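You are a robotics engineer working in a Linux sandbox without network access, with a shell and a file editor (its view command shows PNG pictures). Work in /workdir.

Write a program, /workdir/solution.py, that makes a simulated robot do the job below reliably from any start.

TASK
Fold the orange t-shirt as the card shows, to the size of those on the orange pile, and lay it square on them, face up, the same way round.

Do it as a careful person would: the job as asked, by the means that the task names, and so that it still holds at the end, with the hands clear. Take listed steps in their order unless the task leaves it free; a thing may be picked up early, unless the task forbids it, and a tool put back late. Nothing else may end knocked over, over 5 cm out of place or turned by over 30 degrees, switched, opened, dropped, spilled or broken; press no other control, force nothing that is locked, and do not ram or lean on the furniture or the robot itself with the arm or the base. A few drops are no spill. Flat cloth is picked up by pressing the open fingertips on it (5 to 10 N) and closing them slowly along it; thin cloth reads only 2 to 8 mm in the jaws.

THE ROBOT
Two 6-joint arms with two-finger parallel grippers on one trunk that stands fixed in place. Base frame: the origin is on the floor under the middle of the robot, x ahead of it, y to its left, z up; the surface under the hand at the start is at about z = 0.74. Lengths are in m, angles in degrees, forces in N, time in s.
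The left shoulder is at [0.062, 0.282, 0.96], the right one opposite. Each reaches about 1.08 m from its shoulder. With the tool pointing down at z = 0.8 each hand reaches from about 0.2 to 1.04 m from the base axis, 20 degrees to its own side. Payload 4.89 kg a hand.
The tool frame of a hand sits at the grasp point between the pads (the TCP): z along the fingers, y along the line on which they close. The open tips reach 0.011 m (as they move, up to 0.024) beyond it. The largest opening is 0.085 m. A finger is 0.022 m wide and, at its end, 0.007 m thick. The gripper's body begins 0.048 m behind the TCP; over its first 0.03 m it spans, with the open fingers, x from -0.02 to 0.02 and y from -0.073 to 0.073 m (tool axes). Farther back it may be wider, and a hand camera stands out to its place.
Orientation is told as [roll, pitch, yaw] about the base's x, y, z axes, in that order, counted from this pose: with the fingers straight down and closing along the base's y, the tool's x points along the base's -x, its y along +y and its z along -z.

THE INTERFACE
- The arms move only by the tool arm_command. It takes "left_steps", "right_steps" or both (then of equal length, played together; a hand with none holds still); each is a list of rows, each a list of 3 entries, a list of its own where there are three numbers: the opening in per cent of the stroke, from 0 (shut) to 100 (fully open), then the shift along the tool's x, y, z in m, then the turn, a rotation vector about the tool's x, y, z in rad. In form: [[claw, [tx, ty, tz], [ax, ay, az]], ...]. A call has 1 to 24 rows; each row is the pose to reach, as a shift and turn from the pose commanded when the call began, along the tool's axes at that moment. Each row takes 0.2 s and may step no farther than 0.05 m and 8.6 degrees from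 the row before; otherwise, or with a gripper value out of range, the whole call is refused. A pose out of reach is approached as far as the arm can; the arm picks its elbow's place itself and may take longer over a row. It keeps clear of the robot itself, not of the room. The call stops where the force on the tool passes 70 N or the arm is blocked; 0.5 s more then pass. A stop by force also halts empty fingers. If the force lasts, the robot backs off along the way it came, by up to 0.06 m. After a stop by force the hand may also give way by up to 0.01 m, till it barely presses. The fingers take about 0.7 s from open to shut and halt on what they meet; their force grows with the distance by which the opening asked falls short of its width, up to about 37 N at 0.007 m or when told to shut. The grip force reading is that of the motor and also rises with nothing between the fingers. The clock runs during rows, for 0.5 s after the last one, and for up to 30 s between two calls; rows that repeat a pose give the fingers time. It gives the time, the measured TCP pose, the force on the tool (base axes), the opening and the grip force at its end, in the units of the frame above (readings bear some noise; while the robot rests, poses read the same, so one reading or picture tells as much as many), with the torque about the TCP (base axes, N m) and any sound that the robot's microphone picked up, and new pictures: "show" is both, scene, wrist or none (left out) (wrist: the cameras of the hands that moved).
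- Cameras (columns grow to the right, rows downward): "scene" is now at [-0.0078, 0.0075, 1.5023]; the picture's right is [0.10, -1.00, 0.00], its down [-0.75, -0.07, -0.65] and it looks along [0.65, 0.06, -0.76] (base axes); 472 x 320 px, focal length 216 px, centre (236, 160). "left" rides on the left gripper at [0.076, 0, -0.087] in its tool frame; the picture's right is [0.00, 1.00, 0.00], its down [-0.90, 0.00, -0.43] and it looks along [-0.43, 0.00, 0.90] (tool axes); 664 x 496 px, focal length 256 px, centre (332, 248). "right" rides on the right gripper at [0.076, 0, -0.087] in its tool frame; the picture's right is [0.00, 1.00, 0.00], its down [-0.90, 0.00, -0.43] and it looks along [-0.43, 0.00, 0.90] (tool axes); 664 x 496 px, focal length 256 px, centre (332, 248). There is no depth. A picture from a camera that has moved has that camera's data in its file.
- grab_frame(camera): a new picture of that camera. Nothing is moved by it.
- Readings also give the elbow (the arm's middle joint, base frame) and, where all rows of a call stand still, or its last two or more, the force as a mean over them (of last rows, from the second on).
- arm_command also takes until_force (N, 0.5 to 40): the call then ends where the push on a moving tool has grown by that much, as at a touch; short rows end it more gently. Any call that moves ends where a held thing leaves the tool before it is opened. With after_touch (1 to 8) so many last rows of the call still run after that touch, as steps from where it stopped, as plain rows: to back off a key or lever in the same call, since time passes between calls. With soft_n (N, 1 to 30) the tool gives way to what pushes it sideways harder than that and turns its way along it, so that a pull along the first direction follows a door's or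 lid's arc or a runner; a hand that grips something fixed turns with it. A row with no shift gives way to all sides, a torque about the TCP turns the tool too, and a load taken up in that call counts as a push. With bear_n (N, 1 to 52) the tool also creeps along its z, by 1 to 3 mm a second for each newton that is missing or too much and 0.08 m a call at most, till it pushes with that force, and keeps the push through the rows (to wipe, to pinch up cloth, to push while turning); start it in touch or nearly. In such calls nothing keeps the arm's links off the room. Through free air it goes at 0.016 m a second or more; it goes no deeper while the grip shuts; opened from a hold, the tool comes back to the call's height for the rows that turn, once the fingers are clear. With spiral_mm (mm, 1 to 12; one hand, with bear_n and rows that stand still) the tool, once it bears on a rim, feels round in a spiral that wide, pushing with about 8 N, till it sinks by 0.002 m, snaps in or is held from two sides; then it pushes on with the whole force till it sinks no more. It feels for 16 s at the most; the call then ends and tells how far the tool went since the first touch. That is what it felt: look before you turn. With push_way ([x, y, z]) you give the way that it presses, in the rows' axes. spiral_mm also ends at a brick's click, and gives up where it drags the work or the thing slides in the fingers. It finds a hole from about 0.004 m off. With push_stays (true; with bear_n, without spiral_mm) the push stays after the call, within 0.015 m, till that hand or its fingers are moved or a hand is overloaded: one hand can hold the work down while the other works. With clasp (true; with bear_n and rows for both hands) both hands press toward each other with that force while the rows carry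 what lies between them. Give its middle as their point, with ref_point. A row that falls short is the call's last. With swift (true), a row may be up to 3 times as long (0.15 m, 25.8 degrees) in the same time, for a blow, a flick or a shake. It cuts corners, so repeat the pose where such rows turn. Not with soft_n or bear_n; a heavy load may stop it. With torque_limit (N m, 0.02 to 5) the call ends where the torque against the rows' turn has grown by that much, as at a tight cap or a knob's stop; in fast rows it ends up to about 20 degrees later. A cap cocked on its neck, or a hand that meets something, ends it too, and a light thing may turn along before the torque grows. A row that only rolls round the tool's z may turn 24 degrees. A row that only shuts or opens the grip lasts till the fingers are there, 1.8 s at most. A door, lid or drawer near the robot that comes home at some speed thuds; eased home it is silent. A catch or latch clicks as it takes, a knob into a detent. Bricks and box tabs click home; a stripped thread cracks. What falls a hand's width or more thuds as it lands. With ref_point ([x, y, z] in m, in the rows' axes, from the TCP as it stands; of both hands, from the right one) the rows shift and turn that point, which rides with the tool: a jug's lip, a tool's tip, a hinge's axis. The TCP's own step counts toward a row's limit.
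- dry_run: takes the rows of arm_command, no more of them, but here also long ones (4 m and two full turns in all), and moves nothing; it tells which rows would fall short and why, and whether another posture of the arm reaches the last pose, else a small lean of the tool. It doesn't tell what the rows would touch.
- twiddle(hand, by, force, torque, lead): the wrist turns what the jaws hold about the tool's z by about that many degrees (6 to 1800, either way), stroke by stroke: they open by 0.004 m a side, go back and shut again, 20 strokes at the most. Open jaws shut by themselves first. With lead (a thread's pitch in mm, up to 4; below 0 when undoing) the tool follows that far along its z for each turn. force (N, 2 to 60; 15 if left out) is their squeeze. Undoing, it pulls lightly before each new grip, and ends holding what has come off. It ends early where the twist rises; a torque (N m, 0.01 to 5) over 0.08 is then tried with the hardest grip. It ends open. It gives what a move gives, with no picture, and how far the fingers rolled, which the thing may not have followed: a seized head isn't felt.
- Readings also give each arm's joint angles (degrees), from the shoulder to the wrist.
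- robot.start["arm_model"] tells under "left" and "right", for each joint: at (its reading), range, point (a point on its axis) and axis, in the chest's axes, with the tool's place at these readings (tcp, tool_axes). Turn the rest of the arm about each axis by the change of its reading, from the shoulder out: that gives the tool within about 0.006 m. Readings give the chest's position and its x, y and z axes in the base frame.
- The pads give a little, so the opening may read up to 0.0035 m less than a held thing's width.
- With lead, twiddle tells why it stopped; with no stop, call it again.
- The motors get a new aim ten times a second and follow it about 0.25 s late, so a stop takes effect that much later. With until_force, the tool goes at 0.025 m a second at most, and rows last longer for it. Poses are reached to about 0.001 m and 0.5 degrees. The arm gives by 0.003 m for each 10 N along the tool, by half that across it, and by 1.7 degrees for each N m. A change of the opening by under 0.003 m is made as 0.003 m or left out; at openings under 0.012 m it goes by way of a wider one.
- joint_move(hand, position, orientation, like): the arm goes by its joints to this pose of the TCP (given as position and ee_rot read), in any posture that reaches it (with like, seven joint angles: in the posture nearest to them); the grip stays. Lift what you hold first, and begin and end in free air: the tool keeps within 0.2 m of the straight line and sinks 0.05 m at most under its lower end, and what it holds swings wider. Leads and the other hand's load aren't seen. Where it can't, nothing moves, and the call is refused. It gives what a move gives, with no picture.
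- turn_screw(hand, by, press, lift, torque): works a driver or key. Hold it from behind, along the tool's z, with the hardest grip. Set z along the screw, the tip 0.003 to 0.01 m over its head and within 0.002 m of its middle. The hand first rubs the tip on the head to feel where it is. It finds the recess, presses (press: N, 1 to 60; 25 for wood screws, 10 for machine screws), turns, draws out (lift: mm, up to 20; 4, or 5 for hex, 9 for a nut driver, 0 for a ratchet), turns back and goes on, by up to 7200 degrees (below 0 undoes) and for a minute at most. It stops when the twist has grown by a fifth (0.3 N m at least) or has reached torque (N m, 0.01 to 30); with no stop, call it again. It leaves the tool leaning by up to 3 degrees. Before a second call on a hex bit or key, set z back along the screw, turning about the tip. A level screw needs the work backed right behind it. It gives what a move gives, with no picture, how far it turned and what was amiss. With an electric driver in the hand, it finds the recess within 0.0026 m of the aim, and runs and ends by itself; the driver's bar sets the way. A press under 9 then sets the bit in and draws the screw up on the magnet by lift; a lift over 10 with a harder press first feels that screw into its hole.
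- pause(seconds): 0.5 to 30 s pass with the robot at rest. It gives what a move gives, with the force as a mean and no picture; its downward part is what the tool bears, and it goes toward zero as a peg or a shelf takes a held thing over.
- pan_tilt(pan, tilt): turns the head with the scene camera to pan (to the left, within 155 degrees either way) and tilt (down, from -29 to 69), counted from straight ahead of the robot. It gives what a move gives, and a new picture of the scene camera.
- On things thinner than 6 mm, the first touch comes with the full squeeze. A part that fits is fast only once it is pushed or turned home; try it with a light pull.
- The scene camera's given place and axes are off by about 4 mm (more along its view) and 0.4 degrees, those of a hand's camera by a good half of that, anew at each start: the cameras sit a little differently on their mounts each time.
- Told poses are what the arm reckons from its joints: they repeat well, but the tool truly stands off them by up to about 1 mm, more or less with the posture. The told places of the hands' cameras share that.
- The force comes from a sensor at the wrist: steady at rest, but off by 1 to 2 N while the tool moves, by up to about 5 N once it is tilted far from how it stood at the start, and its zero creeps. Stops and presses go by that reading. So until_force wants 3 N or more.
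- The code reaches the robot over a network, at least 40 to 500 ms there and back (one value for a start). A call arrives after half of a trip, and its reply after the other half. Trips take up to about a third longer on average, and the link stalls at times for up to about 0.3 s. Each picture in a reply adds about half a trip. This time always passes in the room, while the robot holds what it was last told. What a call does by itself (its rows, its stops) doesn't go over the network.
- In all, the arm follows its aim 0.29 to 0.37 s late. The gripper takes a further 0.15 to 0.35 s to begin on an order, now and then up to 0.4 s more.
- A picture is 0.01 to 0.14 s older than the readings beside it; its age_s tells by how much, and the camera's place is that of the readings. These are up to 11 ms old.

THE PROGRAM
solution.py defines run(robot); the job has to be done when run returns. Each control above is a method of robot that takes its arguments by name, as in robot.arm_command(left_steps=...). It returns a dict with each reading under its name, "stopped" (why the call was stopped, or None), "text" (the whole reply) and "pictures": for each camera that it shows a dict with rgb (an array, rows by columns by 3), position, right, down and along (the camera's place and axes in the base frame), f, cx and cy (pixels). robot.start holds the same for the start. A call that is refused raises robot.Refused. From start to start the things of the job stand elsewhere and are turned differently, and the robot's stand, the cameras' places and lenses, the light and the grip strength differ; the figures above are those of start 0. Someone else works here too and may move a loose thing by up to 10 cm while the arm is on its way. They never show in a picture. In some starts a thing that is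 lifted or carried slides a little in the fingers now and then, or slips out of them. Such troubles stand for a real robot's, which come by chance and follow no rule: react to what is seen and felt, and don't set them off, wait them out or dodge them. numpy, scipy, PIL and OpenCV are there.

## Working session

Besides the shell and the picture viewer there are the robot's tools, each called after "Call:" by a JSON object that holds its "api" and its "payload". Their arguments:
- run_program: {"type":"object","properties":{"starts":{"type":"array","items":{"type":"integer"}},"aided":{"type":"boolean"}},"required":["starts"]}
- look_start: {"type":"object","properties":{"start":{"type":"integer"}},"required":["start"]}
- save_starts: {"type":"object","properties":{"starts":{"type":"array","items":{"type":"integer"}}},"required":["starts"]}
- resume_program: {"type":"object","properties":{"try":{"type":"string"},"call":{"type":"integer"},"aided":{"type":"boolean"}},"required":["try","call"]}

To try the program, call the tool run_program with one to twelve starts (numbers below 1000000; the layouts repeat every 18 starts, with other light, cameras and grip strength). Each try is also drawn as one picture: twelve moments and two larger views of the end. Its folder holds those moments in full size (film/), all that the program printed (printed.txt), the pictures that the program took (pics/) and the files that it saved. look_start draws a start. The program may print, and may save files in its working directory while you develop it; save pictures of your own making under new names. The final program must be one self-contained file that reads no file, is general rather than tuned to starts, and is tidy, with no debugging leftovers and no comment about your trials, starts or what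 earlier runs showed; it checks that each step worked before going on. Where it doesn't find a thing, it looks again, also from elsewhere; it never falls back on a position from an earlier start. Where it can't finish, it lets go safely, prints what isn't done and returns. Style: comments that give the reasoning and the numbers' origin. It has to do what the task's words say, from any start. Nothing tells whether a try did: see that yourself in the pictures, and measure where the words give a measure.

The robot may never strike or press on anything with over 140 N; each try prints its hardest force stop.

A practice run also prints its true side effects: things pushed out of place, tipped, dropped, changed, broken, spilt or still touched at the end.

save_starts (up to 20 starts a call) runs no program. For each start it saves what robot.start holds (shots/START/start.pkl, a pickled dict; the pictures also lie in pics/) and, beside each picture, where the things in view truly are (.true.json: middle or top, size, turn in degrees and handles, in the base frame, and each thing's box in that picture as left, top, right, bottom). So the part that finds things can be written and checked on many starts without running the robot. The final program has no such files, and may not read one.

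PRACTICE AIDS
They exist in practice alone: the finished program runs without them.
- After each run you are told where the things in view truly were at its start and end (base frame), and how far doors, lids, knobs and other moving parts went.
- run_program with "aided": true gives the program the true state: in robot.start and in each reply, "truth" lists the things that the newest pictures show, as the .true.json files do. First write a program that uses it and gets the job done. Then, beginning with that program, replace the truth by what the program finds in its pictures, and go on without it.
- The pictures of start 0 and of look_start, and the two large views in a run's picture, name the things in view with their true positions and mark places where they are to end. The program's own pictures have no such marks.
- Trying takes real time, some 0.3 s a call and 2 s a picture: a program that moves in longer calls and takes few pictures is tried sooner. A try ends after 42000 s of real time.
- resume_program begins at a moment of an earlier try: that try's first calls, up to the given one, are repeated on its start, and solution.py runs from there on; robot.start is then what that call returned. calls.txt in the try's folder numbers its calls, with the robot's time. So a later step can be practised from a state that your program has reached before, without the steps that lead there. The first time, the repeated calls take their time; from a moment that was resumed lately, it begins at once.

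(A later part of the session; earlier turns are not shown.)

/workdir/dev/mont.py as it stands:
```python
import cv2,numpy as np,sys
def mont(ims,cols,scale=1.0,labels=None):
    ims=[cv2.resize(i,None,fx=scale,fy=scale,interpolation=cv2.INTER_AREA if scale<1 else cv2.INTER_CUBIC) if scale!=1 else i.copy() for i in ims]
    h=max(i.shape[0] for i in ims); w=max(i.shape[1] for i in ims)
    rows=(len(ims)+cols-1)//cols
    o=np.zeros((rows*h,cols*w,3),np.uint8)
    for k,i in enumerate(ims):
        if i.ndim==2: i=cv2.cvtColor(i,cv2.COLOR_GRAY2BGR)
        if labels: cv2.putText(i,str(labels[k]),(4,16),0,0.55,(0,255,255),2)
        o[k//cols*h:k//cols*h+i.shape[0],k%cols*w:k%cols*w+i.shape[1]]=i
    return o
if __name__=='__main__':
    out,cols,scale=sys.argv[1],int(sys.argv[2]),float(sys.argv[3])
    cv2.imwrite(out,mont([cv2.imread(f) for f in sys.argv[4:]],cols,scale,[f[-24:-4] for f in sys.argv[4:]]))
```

```bash
cd /workdir/dev; cut -c1-260 ../runs/020_start3/log.txt
```

```text
#1 t2.4 real 4 n8  | l [0.6597, 0.1301, 1.2102] [0.0, -3.0, 0.1] F[0.1, 0.4, -0.2] w0.0852 g0 | r [0.6598, -0.4003, 1.1003] [0.1, 0.0, 0.0] F[-0.3, 0.8, 0.2] w0.0852 g0
   truth {'centre': [0.698, 0.018, 0.751], 'corners': [[0.737, 0.193, 0.742], [0.495, -0.069, 0.742], [0.668, -0.21, 0.742], [0.889, -0.01, 0.749]], 'top_z': 0.792, 'own_corners': [[0.65, 0.178, 0.742], [0.495, -0.069, 0.742], [0.68, -0.209, 0.741], [0.748, 0.
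   truth {'centre': [0.698, 0.018, 0.751], 'corners': [[0.737, 0.193, 0.742], [0.495, -0.069, 0.742], [0.668, -0.21, 0.742], [0.889, -0.01, 0.749]], 'top_z': 0.792, 'own_corners': [[0.65, 0.178, 0.742], [0.495, -0.069, 0.742], [0.68, -0.209, 0.741], [0.748, 0.
#4 t6.7 real 18 n15  | l [0.7569, 0.1605, 0.7711] [-0.1, -15.9, 41.3] F[0.7, -0.3, -0.7] w0.0304 g0 | r [0.6948, -0.1879, 0.7707] [0.0, -15.9, -62.1] F[0.1, 0.2, -0.1] w0.0308 g0
#5 t8.1 real 54 n3 {'bear_n': 7} | l [0.759, 0.1616, 0.7671] [-0.1, -16.0, 41.4] F[-1.9, -0.8, 10.3] w0.0304 g1 | r [0.6959, -0.1892, 0.7662] [0.3, -15.9, -62.1] F[-1.1, 1.8, 7.7] w0.0308 g0
#6 t13.8 real 207 n1 {'bear_n': 7} | l [0.7587, 0.1616, 0.7678] [-0.1, -16.0, 41.4] F[-1.1, 0.9, 9.0] w0.0032 g39 | r [0.6968, -0.1893, 0.767] [0.3, -16.0, -62.3] F[1.1, -0.5, 7.5] w0.0040 g12
#7 t18.5 real 307 n20  | l [0.773, 0.3825, 1.164] [-24.5, -56.8, 49.5] F[1.8, -0.3, -3.4] w0.0032 g39 | r [0.9328, -0.0355, 1.1639] [24.1, -56.9, -7.2] F[3.0, 1.1, -4.2] w0.0036 g10
#8 t22.9 real 408 n18  | l [0.4273, 0.2493, 0.7769] [-8.5, -28.8, 38.3] F[1.6, -0.4, -1.2] w0.0032 g38 | r [0.5863, -0.1679, 0.7766] [8.8, -29.2, 3.6] F[1.8, 0.1, -1.2] w0.0036 g10
#9 t24.4 real 433 n1  | l [0.4273, 0.2493, 0.7769] [-8.5, -28.8, 38.3] F[1.3, -0.3, -1.2] w0.0340 g0 | r [0.5865, -0.1679, 0.7767] [8.8, -29.1, 3.6] F[2.0, 0.4, -1.1] w0.0336 g0
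#10 t25.9 real 439 n4  | l [0.4307, 0.2504, 0.8941] [-4.2, -14.5, 36.5] F[0.7, -0.4, -1.4] w0.0340 g0 | r [0.5905, -0.1667, 0.8939] [4.0, -14.4, 5.4] F[1.3, 0.3, -1.3] w0.0336 g0
#11 t29.1 real 443 n12  | l [0.6598, 0.1306, 1.208] [0.0, -2.9, 0.1] F[0.1, 0.2, -0.9] w0.0852 g0 | r [0.6599, -0.4004, 1.098] [0.0, 0.1, -0.1] F[0.3, -0.2, -0.1] w0.0852 g0
   truth {'centre': [0.634, 0.09, 0.745], 'corners': [[0.756, 0.331, 0.746], [0.423, 0.279, 0.744], [0.607, -0.194, 0.748], [0.883, -0.005, 0.745]], 'top_z': 0.766, 'own_corners': [[0.736, 0.324, 0.742], [0.853, -0.013, 0.741], [0.615, -0.179, 0.761], [0.445, 
#13 t33.7 real 457 n18  | l [0.7732, 0.3105, 0.7677] [-0.1, -0.1, 20.4] F[0.1, 0.1, 1.0] w0.0260 g0 | r [0.8822, 0.0091, 0.7683] [0.0, -6.0, 20.6] F[1.1, -0.3, -0.3] w0.0260 g0
#14 t35.0 real 477 n3 {'bear_n': 7} | l [0.7729, 0.3103, 0.7667] [0.0, -0.1, 20.4] F[-0.1, 0.3, 5.7] w0.0260 g0 | r [0.8827, 0.0097, 0.7665] [0.2, -6.1, 20.6] F[-0.6, -0.5, 7.9] w0.0260 g1
#15 t40.8 real 650 n1 {'bear_n': 7} | l [0.773, 0.3105, 0.7667] [-0.3, 0.0, 20.4] F[-0.6, 0.2, 7.5] w0.0040 g5 | r [0.8828, 0.0106, 0.7668] [0.2, -6.1, 20.6] F[-0.3, 2.0, 7.7] w0.0056 g5
#16 t45.1 real 769 n18  | l [0.345, 0.1465, 1.0957] [0.2, -24.7, 20.3] F[1.4, -0.7, -1.4] w0.0020 g38 | r [0.454, -0.1463, 1.0936] [0.0, -25.1, 20.7] F[1.9, 0.9, -2.3] w0.0028 g38
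#17 t50.7 real 916 n24  | l [0.8492, 0.3339, 0.7735] [0.0, 0.2, 21.2] F[-0.3, -0.1, -0.3] w0.0020 g39 | r [0.9503, 0.0384, 0.7744] [0.0, -26.1, 21.1] F[0.8, 0.3, -0.8] w0.0028 g39
#18 t52.2 real 949 n1  | l [0.849, 0.3338, 0.7736] [0.0, 0.1, 21.2] F[-0.2, 0.2, -0.4] w0.0336 g0 | r [0.9501, 0.0382, 0.7747] [0.0, -26.1, 21.1] F[1.2, -0.1, -0.8] w0.0336 g0
#19 t53.4 real 971 n2  | l [0.8491, 0.3338, 0.8234] [0.0, 0.1, 21.2] F[0.3, 0.1, -0.5] w0.0340 g0 | r [0.9507, 0.0382, 0.825] [0.0, -26.1, 21.1] F[0.9, 0.6, -2.1] w0.0336 g0
#20 t57.9 real 979 n19  | l [0.6601, 0.1302, 1.2096] [-0.2, -3.1, -0.1] F[0.3, 0.7, -0.1] w0.0852 g0 | r [0.6594, -0.3998, 1.0973] [0.1, 0.0, 0.2] F[-0.4, 0.8, 0.0] w0.0852 g0
   truth {'centre': [0.692, 0.099, 0.744], 'corners': [[0.838, 0.346, 0.747], [0.47, 0.254, 0.758], [0.679, -0.191, 0.748], [0.962, 0.025, 0.749]], 'top_z': 0.76, 'own_corners': [[0.818, 0.341, 0.742], [0.936, 0.014, 0.741], [0.679, -0.191, 0.748], [0.475, 0.2
#22 t61.9 real 996 n15  | l [0.9382, 0.0233, 0.7705] [0.0, -20.1, 21.7] F[0.8, 0.3, -0.6] w0.0208 g0 | r [0.6949, -0.1778, 0.7664] [0.0, 0.0, 21.7] F[0.5, -0.2, 1.3] w0.0200 g0
#23 t63.2 real 1025 n3 {'bear_n': 7} | l [0.9403, 0.0242, 0.7684] [0.1, -20.2, 21.6] F[0.6, -0.8, 8.0] w0.0208 g0 | r [0.6951, -0.1778, 0.7655] [0.0, -0.1, 21.7] F[-0.4, -0.7, 6.6] w0.0200 g0
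#24 t64.8 real 1073 n1 {'bear_n': 7} | l [0.9404, 0.0249, 0.7684] [0.2, -20.4, 21.6] F[0.0, 1.5, 7.6] w0.0032 g39 | r [0.6954, -0.177, 0.7655] [0.1, -0.3, 21.7] F[0.2, 0.8, 6.3] w0.0016 g39
#25 t68.7 real 1196 n16  | l [0.911, 0.1162, 0.7798] [-34.8, 0.0, 21.9] F[0.4, 1.5, 0.5] w0.0032 g39 | r [0.5869, 0.0923, 0.7808] [-34.7, 0.1, 21.6] F[0.6, 0.4, 0.2] w0.0016 g39
#26 t70.0 real 1238 n1  | l [0.911, 0.1161, 0.78] [-34.8, 0.0, 21.9] F[0.5, 1.4, 0.3] w0.0300 g0 | r [0.5869, 0.0922, 0.7808] [-34.7, 0.1, 21.6] F[1.0, 0.2, 0.3] w0.0296 g0
#27 t71.9 real 1261 n5  | l [0.8963, 0.153, 0.8193] [-34.8, 0.0, 21.9] F[0.7, 1.4, -0.3] w0.0300 g0 | r [0.573, 0.1298, 0.8212] [-34.7, 0.1, 21.6] F[0.1, 1.0, 0.3] w0.0296 g0
#28 t76.3 real 1267 n18  | l [0.6603, 0.1303, 1.2077] [-0.1, -3.1, 0.0] F[0.7, 0.0, -0.3] w0.0852 g0 | r [0.6604, -0.4003, 1.0985] [0.1, -0.1, 0.0] F[0.0, 0.4, 0.3] w0.0848 g0
   truth {'centre': [0.687, 0.119, 0.745], 'corners': [[0.842, 0.343, 0.747], [0.474, 0.253, 0.758], [0.548, -0.08, 0.747], [0.953, 0.082, 0.742]], 'top_z': 0.771, 'own_corners': [[0.822, 0.338, 0.742], [0.899, 0.094, 0.766], [0.577, 0.081, 0.762], [0.479, 0.2
#30 t81.7 real 1292 n22  | l [0.8326, 0.3196, 0.7682] [-0.1, -0.2, 22.2] F[-1.0, 0.1, 6.7] w0.0208 g0 | r [0.5066, 0.2509, 0.7678] [-0.2, 0.0, 22.2] F[-0.7, 0.3, 3.6] w0.0204 g0
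#31 t83.1 real 1337 n3 {'bear_n': 7} | l [0.8326, 0.3195, 0.7681] [-0.2, -0.2, 22.2] F[-1.1, 0.3, 6.7] w0.0208 g1 | r [0.5064, 0.251, 0.7673] [-0.2, -0.1, 22.2] F[-1.1, -0.2, 6.6] w0.0204 g0
#32 t88.8 real 1488 n1 {'bear_n': 7} | l [0.8326, 0.3194, 0.7682] [-0.2, -0.2, 22.2] F[0.8, 0.4, 7.0] w0.0024 g6 | r [0.5072, 0.251, 0.7676] [-0.1, -0.5, 22.1] F[0.8, -0.6, 6.5] w0.0032 g39
#33 t92.5 real 1626 n15  | l [0.8631, 0.2259, 0.7829] [36.1, -13.4, 13.0] F[0.6, -0.4, -1.0] w0.0024 g6 | r [0.5898, 0.0475, 0.78] [35.1, -0.3, 22.2] F[-0.2, 0.4, -0.5] w0.0028 g39
#34 t94.1 real 1675 n1  | l [0.8633, 0.226, 0.7821] [36.2, -13.1, 12.9] F[0.4, -0.6, -1.3] w0.0296 g0 | r [0.5897, 0.0476, 0.7802] [35.1, -0.3, 22.2] F[-0.2, 0.6, -0.2] w0.0296 g0
#35 t95.8 real 1690 n5  | l [0.8787, 0.1893, 0.8219] [36.2, -13.0, 12.9] F[0.3, -0.5, -1.5] w0.0296 g0 | r [0.6053, 0.0104, 0.8207] [35.1, -0.3, 22.2] F[0.6, -0.3, -1.5] w0.0296 g0
#36 t99.6 real 1695 n15  | l [0.6605, 0.1305, 1.2082] [0.1, -3.1, -0.1] F[0.9, -0.1, -0.3] w0.0848 g0 | r [0.6592, -0.4009, 1.0982] [0.2, -0.2, -0.1] F[1.0, 0.0, 0.2] w0.0852 g0
   truth {'centre': [0.696, 0.099, 0.747], 'corners': [[0.864, 0.281, 0.76], [0.467, 0.11, 0.75], [0.547, -0.075, 0.746], [0.952, 0.087, 0.742]], 'top_z': 0.796, 'own_corners': [[0.869, 0.26, 0.796], [0.897, 0.098, 0.766], [0.576, 0.087, 0.751], [0.542, 0.075,
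strip [0.4863 0.0103] 21.839014053344727 0.48237986094034135 0.22722629516487922
#38 t103.5 real 1708 n15  | l [0.8123, 0.1951, 0.7748] [0.2, 0.1, 21.6] F[0.6, 0.4, 0.1] w0.0256 g0 | r [0.5736, -0.0191, 0.7744] [-0.1, -0.1, 21.9] F[0.9, 0.5, 0.0] w0.0252 g0
#39 t104.9 real 1730 n3 {'bear_n': 4} | l [0.8121, 0.1951, 0.7701] [0.2, 0.0, 21.6] F[0.3, 0.3, 0.4] w0.0256 g0 | r [0.5739, -0.0192, 0.7706] [-0.1, -0.1, 21.9] F[-0.7, 0.2, 0.3] w0.0252 g0
#40 t106.2 real 1764 n3 {'bear_n': 4} | l [0.8124, 0.1949, 0.7675] [0.3, 0.0, 21.6] F[-0.4, 0.4, 4.3] w0.0256 g1 | r [0.5739, -0.0194, 0.7683] [-0.1, -0.1, 21.9] F[-0.4, 0.0, 2.2] w0.0252 g0
#41 t107.5 real 1800 n3 {'bear_n': 4} | l [0.8124, 0.1949, 0.7675] [0.3, 0.0, 21.6] F[-0.4, 0.4, 4.3] w0.0256 g1 | r [0.5739, -0.0194, 0.7678] [-0.2, -0.1, 21.9] F[-0.2, 0.0, 3.9] w0.0252 g0
#42 t110.7 real 1870 n12 {'bear_n': 4} | l [0.8179, 0.0506, 0.7677] [0.3, -0.2, -0.1] F[0.2, 1.9, 4.3] w0.0256 g1 | r [0.5172, -0.0599, 0.7677] [-0.2, -0.1, 0.1] F[1.3, 1.7, 4.2] w0.0252 g0
#43 t111.8 real 1885 n2  | l [0.8174, 0.0505, 0.8156] [0.1, -0.2, -0.1] F[0.2, 0.4, -0.2] w0.0256 g0 | r [0.5169, -0.0602, 0.8161] [-0.2, -0.1, 0.0] F[0.0, 0.3, 0.2] w0.0252 g0
#44 t115.4 real 1895 n14  | l [0.6605, 0.1308, 1.2092] [0.0, -3.0, -0.2] F[0.6, 0.3, -0.5] w0.0848 g0 | r [0.6599, -0.4005, 1.0999] [0.2, -0.1, 0.2] F[0.0, 0.3, 0.6] w0.0848 g0
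   truth {'centre': [0.675, 0.008, 0.747], 'corners': [[0.894, 0.114, 0.762], [0.466, 0.101, 0.75], [0.472, -0.102, 0.746], [0.91, -0.09, 0.742]], 'top_z': 0.795, 'own_corners': [[0.887, 0.084, 0.795], [0.863, -0.061, 0.766], [0.559, 0.039, 0.751], [0.523, 0.0
strip [ 0.4471 -0.0023] 1.30018150806427 0.47788957097057994 0.22184915402247274
#46 t120.2 real 1909 n19  | l [0.9037, 0.0869, 0.7738] [-0.1, -8.1, -88.6] F[0.6, 0.8, 1.0] w0.0256 g0 | r [0.9068, -0.07, 0.7747] [0.0, -8.0, 91.3] F[0.0, -0.3, 0.6] w0.0260 g0
#47 t121.5 real 1928 n3 {'bear_n': 7} | l [0.9035, 0.0866, 0.7712] [-0.1, -8.0, -88.6] F[0.5, 0.8, 3.8] w0.0260 g0 | r [0.9067, -0.07, 0.7716] [-0.1, -8.0, 91.2] F[0.2, 0.1, 4.5] w0.0260 g0
#48 t123.0 real 1948 n3 {'bear_n': 7} | l [0.9037, 0.0861, 0.7707] [-0.1, -8.0, -88.6] F[0.1, 1.7, 6.1] w0.0260 g1 | r [0.9065, -0.0696, 0.7711] [-0.1, -7.9, 91.3] F[0.7, -0.5, 6.1] w0.0260 g0
#49 t124.5 real 1969 n1 {'bear_n': 7} | l [0.9039, 0.0862, 0.7701] [0.0, -8.0, -88.6] F[0.3, 0.7, 5.7] w0.0016 g39 | r [0.9066, -0.0695, 0.77] [-0.2, -7.9, 91.3] F[-1.2, -1.0, 6.4] w0.0020 g39
#50 t129.8 real 2048 n23  | l [0.477, 0.0772, 0.7934] [35.1, -6.7, -93.2] F[1.8, 0.6, -1.4] w0.0016 g39 | r [0.4802, -0.08, 0.7935] [-35.0, -6.8, 95.7] F[2.1, -0.2, -1.6] w0.0020 g39
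#51 t131.4 real 2069 n1  | l [0.4769, 0.0773, 0.7936] [35.4, -6.6, -93.2] F[1.5, 0.2, -1.4] w0.0296 g0 | r [0.4801, -0.08, 0.7934] [-35.5, -6.7, 95.8] F[2.6, 0.0, -2.1] w0.0300 g0
#52 t133.1 real 2083 n5  | l [0.4373, 0.0761, 0.8335] [35.4, -6.6, -93.2] F[1.5, 0.4, -1.9] w0.0296 g0 | r [0.4396, -0.0811, 0.8327] [-35.5, -6.7, 95.8] F[2.1, 0.8, -2.9] w0.0300 g0
#53 t137.3 real 2088 n17  | l [0.661, 0.1307, 1.2081] [-0.1, -2.9, 0.1] F[0.3, -0.1, -0.4] w0.0852 g0 | r [0.6601, -0.4005, 1.0976] [0.2, 0.1, 0.1] F[-0.7, 0.9, -0.2] w0.0852 g0
   truth {'centre': [0.589, 0.004, 0.752], 'corners': [[0.692, 0.11, 0.759], [0.471, 0.096, 0.747], [0.482, -0.107, 0.746], [0.697, -0.101, 0.762]], 'top_z': 0.788, 'own_corners': [[0.476, 0.079, 0.76], [0.502, -0.093, 0.756], [0.565, 0.036, 0.75], [0.529, 0.0
pack [ 0.4571 -0.0025] 0.9715471267700195 0.2490163267199616 0.2332651721454394
#55 t141.7 real 2101 n17  | l [0.6065, 0.0782, 0.7753] [0.0, 0.0, -88.8] F[0.5, -0.2, 2.1] w0.0252 g1 | r [0.6085, -0.0777, 0.7746] [-0.1, -0.2, 91.0] F[0.2, -0.2, 0.9] w0.0260 g0
#56 t143.0 real 2127 n3 {'bear_n': 4} | l [0.6064, 0.0781, 0.7742] [0.0, 0.0, -88.8] F[0.6, 0.1, 3.0] w0.0252 g0 | r [0.6081, -0.0778, 0.7736] [-0.2, -0.2, 91.0] F[0.4, -0.8, 2.2] w0.0260 g0
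#57 t144.3 real 2156 n3 {'bear_n': 4} | l [0.6067, 0.0781, 0.774] [0.0, 0.0, -88.8] F[0.4, 0.2, 4.0] w0.0252 g0 | r [0.6084, -0.0777, 0.7725] [-0.2, -0.2, 91.0] F[0.5, -0.5, 3.4] w0.0260 g0
#58 t146.3 real 2210 n6 {'bear_n': 4} | l [0.5309, 0.0705, 0.7738] [0.2, -0.1, -90.1] F[2.0, 0.3, 3.6] w0.0252 g0 | r [0.5306, -0.0856, 0.7722] [-0.2, -0.3, 89.9] F[0.9, 0.9, 4.2] w0.0260 g0
#59 t147.4 real 2228 n2  | l [0.5308, 0.0708, 0.8224] [0.0, -0.1, -90.2] F[0.2, -0.1, -0.5] w0.0252 g0 | r [0.5297, -0.0856, 0.8201] [-0.1, -0.3, 89.9] F[0.1, 0.4, -0.1] w0.0260 g0
#60 t151.6 real 2234 n17  | l [0.6605, 0.1307, 1.2093] [-0.1, -3.0, 0.0] F[0.2, 0.2, -0.4] w0.0852 g0 | r [0.6593, -0.401, 1.0995] [0.3, -0.2, 0.1] F[0.0, 0.5, -0.1] w0.0852 g0
   truth {'centre': [0.513, -0.003, 0.751], 'corners': [[0.4, 0.099, 0.772], [0.404, -0.111, 0.742], [0.619, -0.111, 0.762], [0.619, 0.101, 0.757]], 'top_z': 0.786, 'own_corners': [[0.399, 0.078, 0.751], [0.424, -0.099, 0.755], [0.49, 0.029, 0.75], [0.453, 0.0
pack [ 0.3797 -0.0073] -0.06243133544921875 0.20039627051289255 0.23719998191969016
   truth {'centre': [0.513, -0.003, 0.751], 'corners': [[0.4, 0.099, 0.772], [0.404, -0.111, 0.742], [0.619, -0.111, 0.762], [0.619, 0.101, 0.757]], 'top_z': 0.786, 'own_corners': [[0.399, 0.078, 0.751], [0.424, -0.099, 0.755], [0.49, 0.029, 0.75], [0.453, 0.0
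#63 t156.9 real 2248 n21  | l [0.4101, 0.0766, 0.7558] [-39.9, 15.7, 77.3] F[1.2, 0.7, -1.5] w0.0852 g0 | r [0.4091, -0.0901, 0.7556] [-39.3, -14.2, 101.2] F[2.0, 0.8, -3.3] w0.0852 g0
#64 t160.5 real 2300 n3  | l [0.4098, 0.0766, 0.765] [-40.4, 15.8, 77.2] F[1.2, 1.4, 9.0] w0.0068 g23 | r [0.4093, -0.0892, 0.7653] [-40.3, -14.2, 101.5] F[4.0, 1.2, 5.9] w0.0064 g30
#65 t166.0 real 2379 n24  | l [0.4542, -0.2927, 1.0489] [-0.3, 20.1, 87.1] F[0.3, 1.0, 0.0] w0.0040 g38 | r [0.4452, -0.4587, 1.0487] [-0.2, -17.9, 87.5] F[0.8, 0.7, -0.9] w0.0052 g25
#66 t166.9 real 2392 n1  | l [0.4542, -0.293, 1.0487] [-0.3, 20.1, 87.2] F[0.1, 0.8, -0.1] w0.0040 g39 | r [0.4454, -0.4583, 1.0487] [-0.2, -18.0, 87.5] F[1.0, 0.8, -1.0] w0.0052 g26
#67 t171.9 real 2498 n21  | l [0.6655, -0.3034, 0.8188] [-0.4, 20.4, 87.1] F[-1.7, 1.4, 12.3] w0.0040 g39 | r [0.6559, -0.4695, 0.8178] [-0.1, -17.9, 87.4] F[-1.7, -0.7, 16.0] w0.0052 g25
#68 t174.9 real 2584 n1  | l [0.6673, -0.3028, 0.8216] [-0.5, 20.5, 87.2] F[0.5, 0.5, 0.4] w0.0464 g0 | r [0.6569, -0.4692, 0.8204] [-0.1, -18.0, 87.4] F[0.5, 0.5, -0.5] w0.0464 g0
#69 t177.3 real 2648 n8  | l [0.6761, -0.2766, 0.936] [0.1, 20.1, 87.4] F[0.4, 0.7, 0.5] w0.0468 g0 | r [0.6648, -0.4939, 0.9373] [-0.2, -18.0, 87.4] F[0.0, -0.2, -0.9] w0.0464 g0
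#70 t181.0 real 2654 n14  | l [0.6605, 0.1303, 1.2109] [0.1, -3.0, -0.1] F[0.4, 0.3, -0.4] w0.0852 g0 | r [0.6605, -0.3998, 1.0996] [0.1, 0.1, 0.0] F[-0.5, 0.6, -0.3] w0.0852 g0
   truth {'centre': [0.588, -0.383, 0.793], 'corners': [[0.488, -0.272, 0.796], [0.484, -0.487, 0.785], [0.695, -0.48, 0.788], [0.711, -0.284, 0.794]], 'top_z': 0.838, 'own_corners': [[0.678, -0.295, 0.826], [0.669, -0.476, 0.809], [0.599, -0.353, 0.795], [0.6
   truth {'centre': [0.588, -0.383, 0.793], 'corners': [[0.488, -0.272, 0.796], [0.484, -0.487, 0.785], [0.695, -0.48, 0.788], [0.711, -0.284, 0.794]], 'top_z': 0.838, 'own_corners': [[0.678, -0.295, 0.826], [0.669, -0.476, 0.809], [0.599, -0.353, 0.795], [0.6
```

```bash
cd /workdir/dev; python sh2.py '020_start3' o0:7 3 0.75
```

```text
7
```

View /workdir/dev/out/a.png

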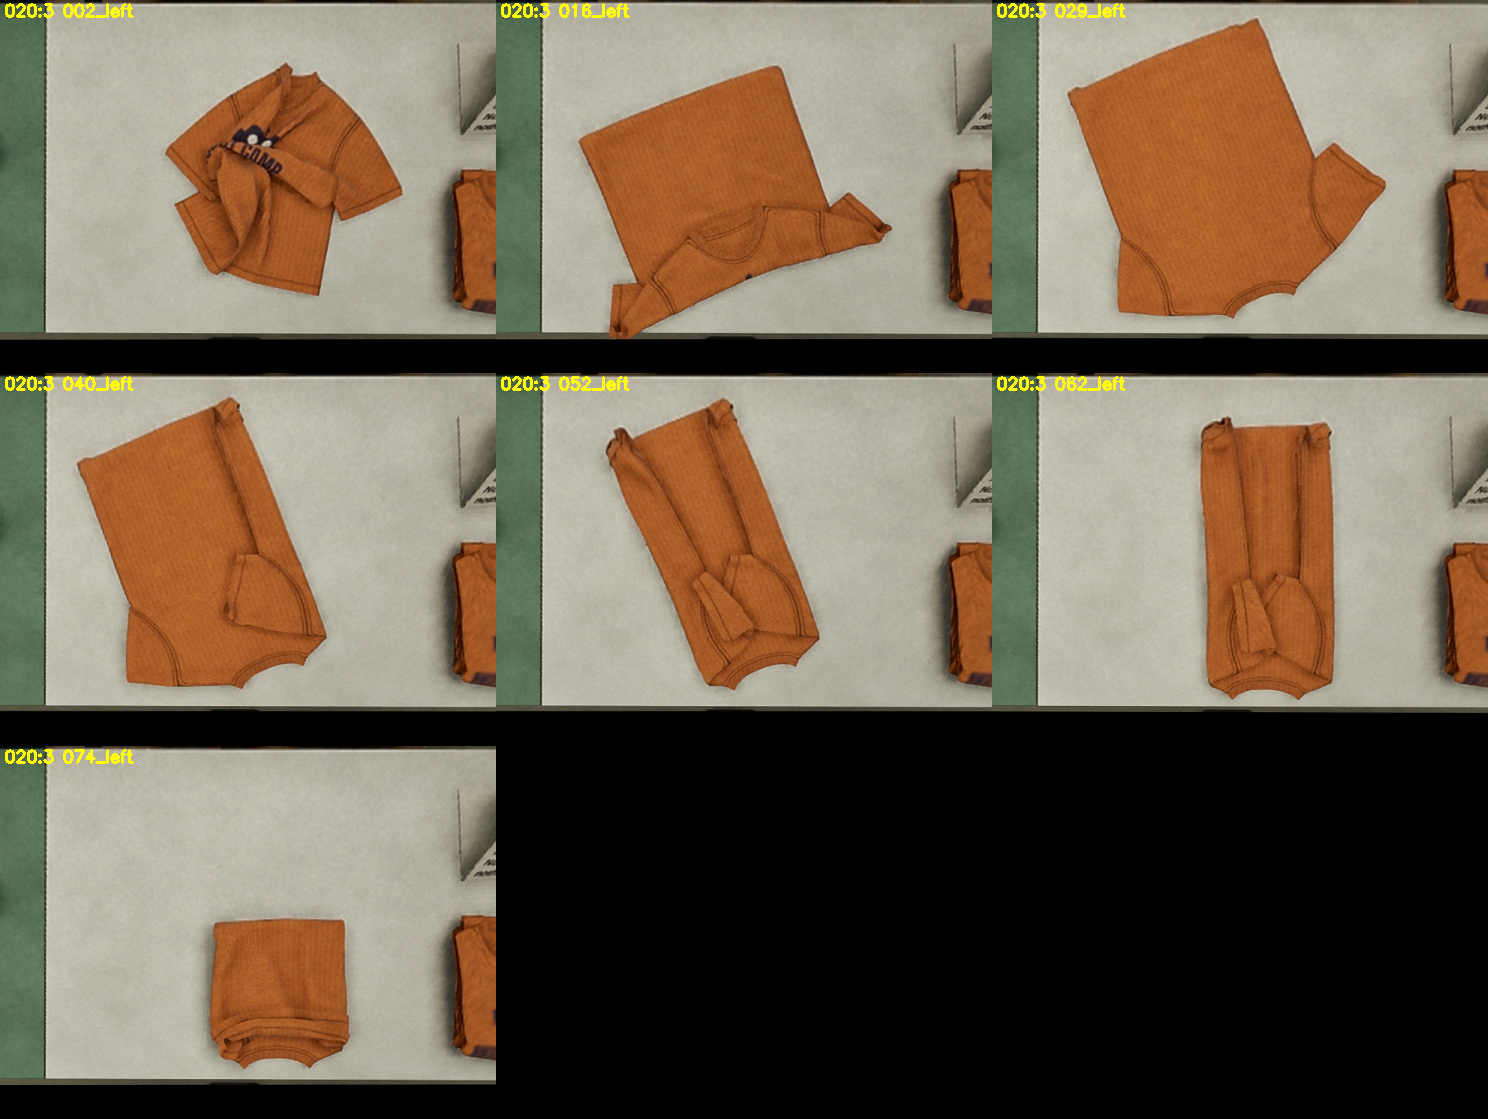

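```bash
cd /workdir/dev; python sh2.py '020_start*' o2:3 4 0.6; grep -l "left the" ../runs/*/log.txt ../runs/*/printed.txt 2>/dev/null; grep -h "left the" ../runs/*/log.txt | cut -c1-200 | head
```

```text
10
../runs/020_start1/log.txt
      >> stopped in row 5 (left hand): the held thing left the tool; the commanded pose is now the measured one ['stopped in row 5 (left hand): the held thing left the tool; the commanded pose is now 
```

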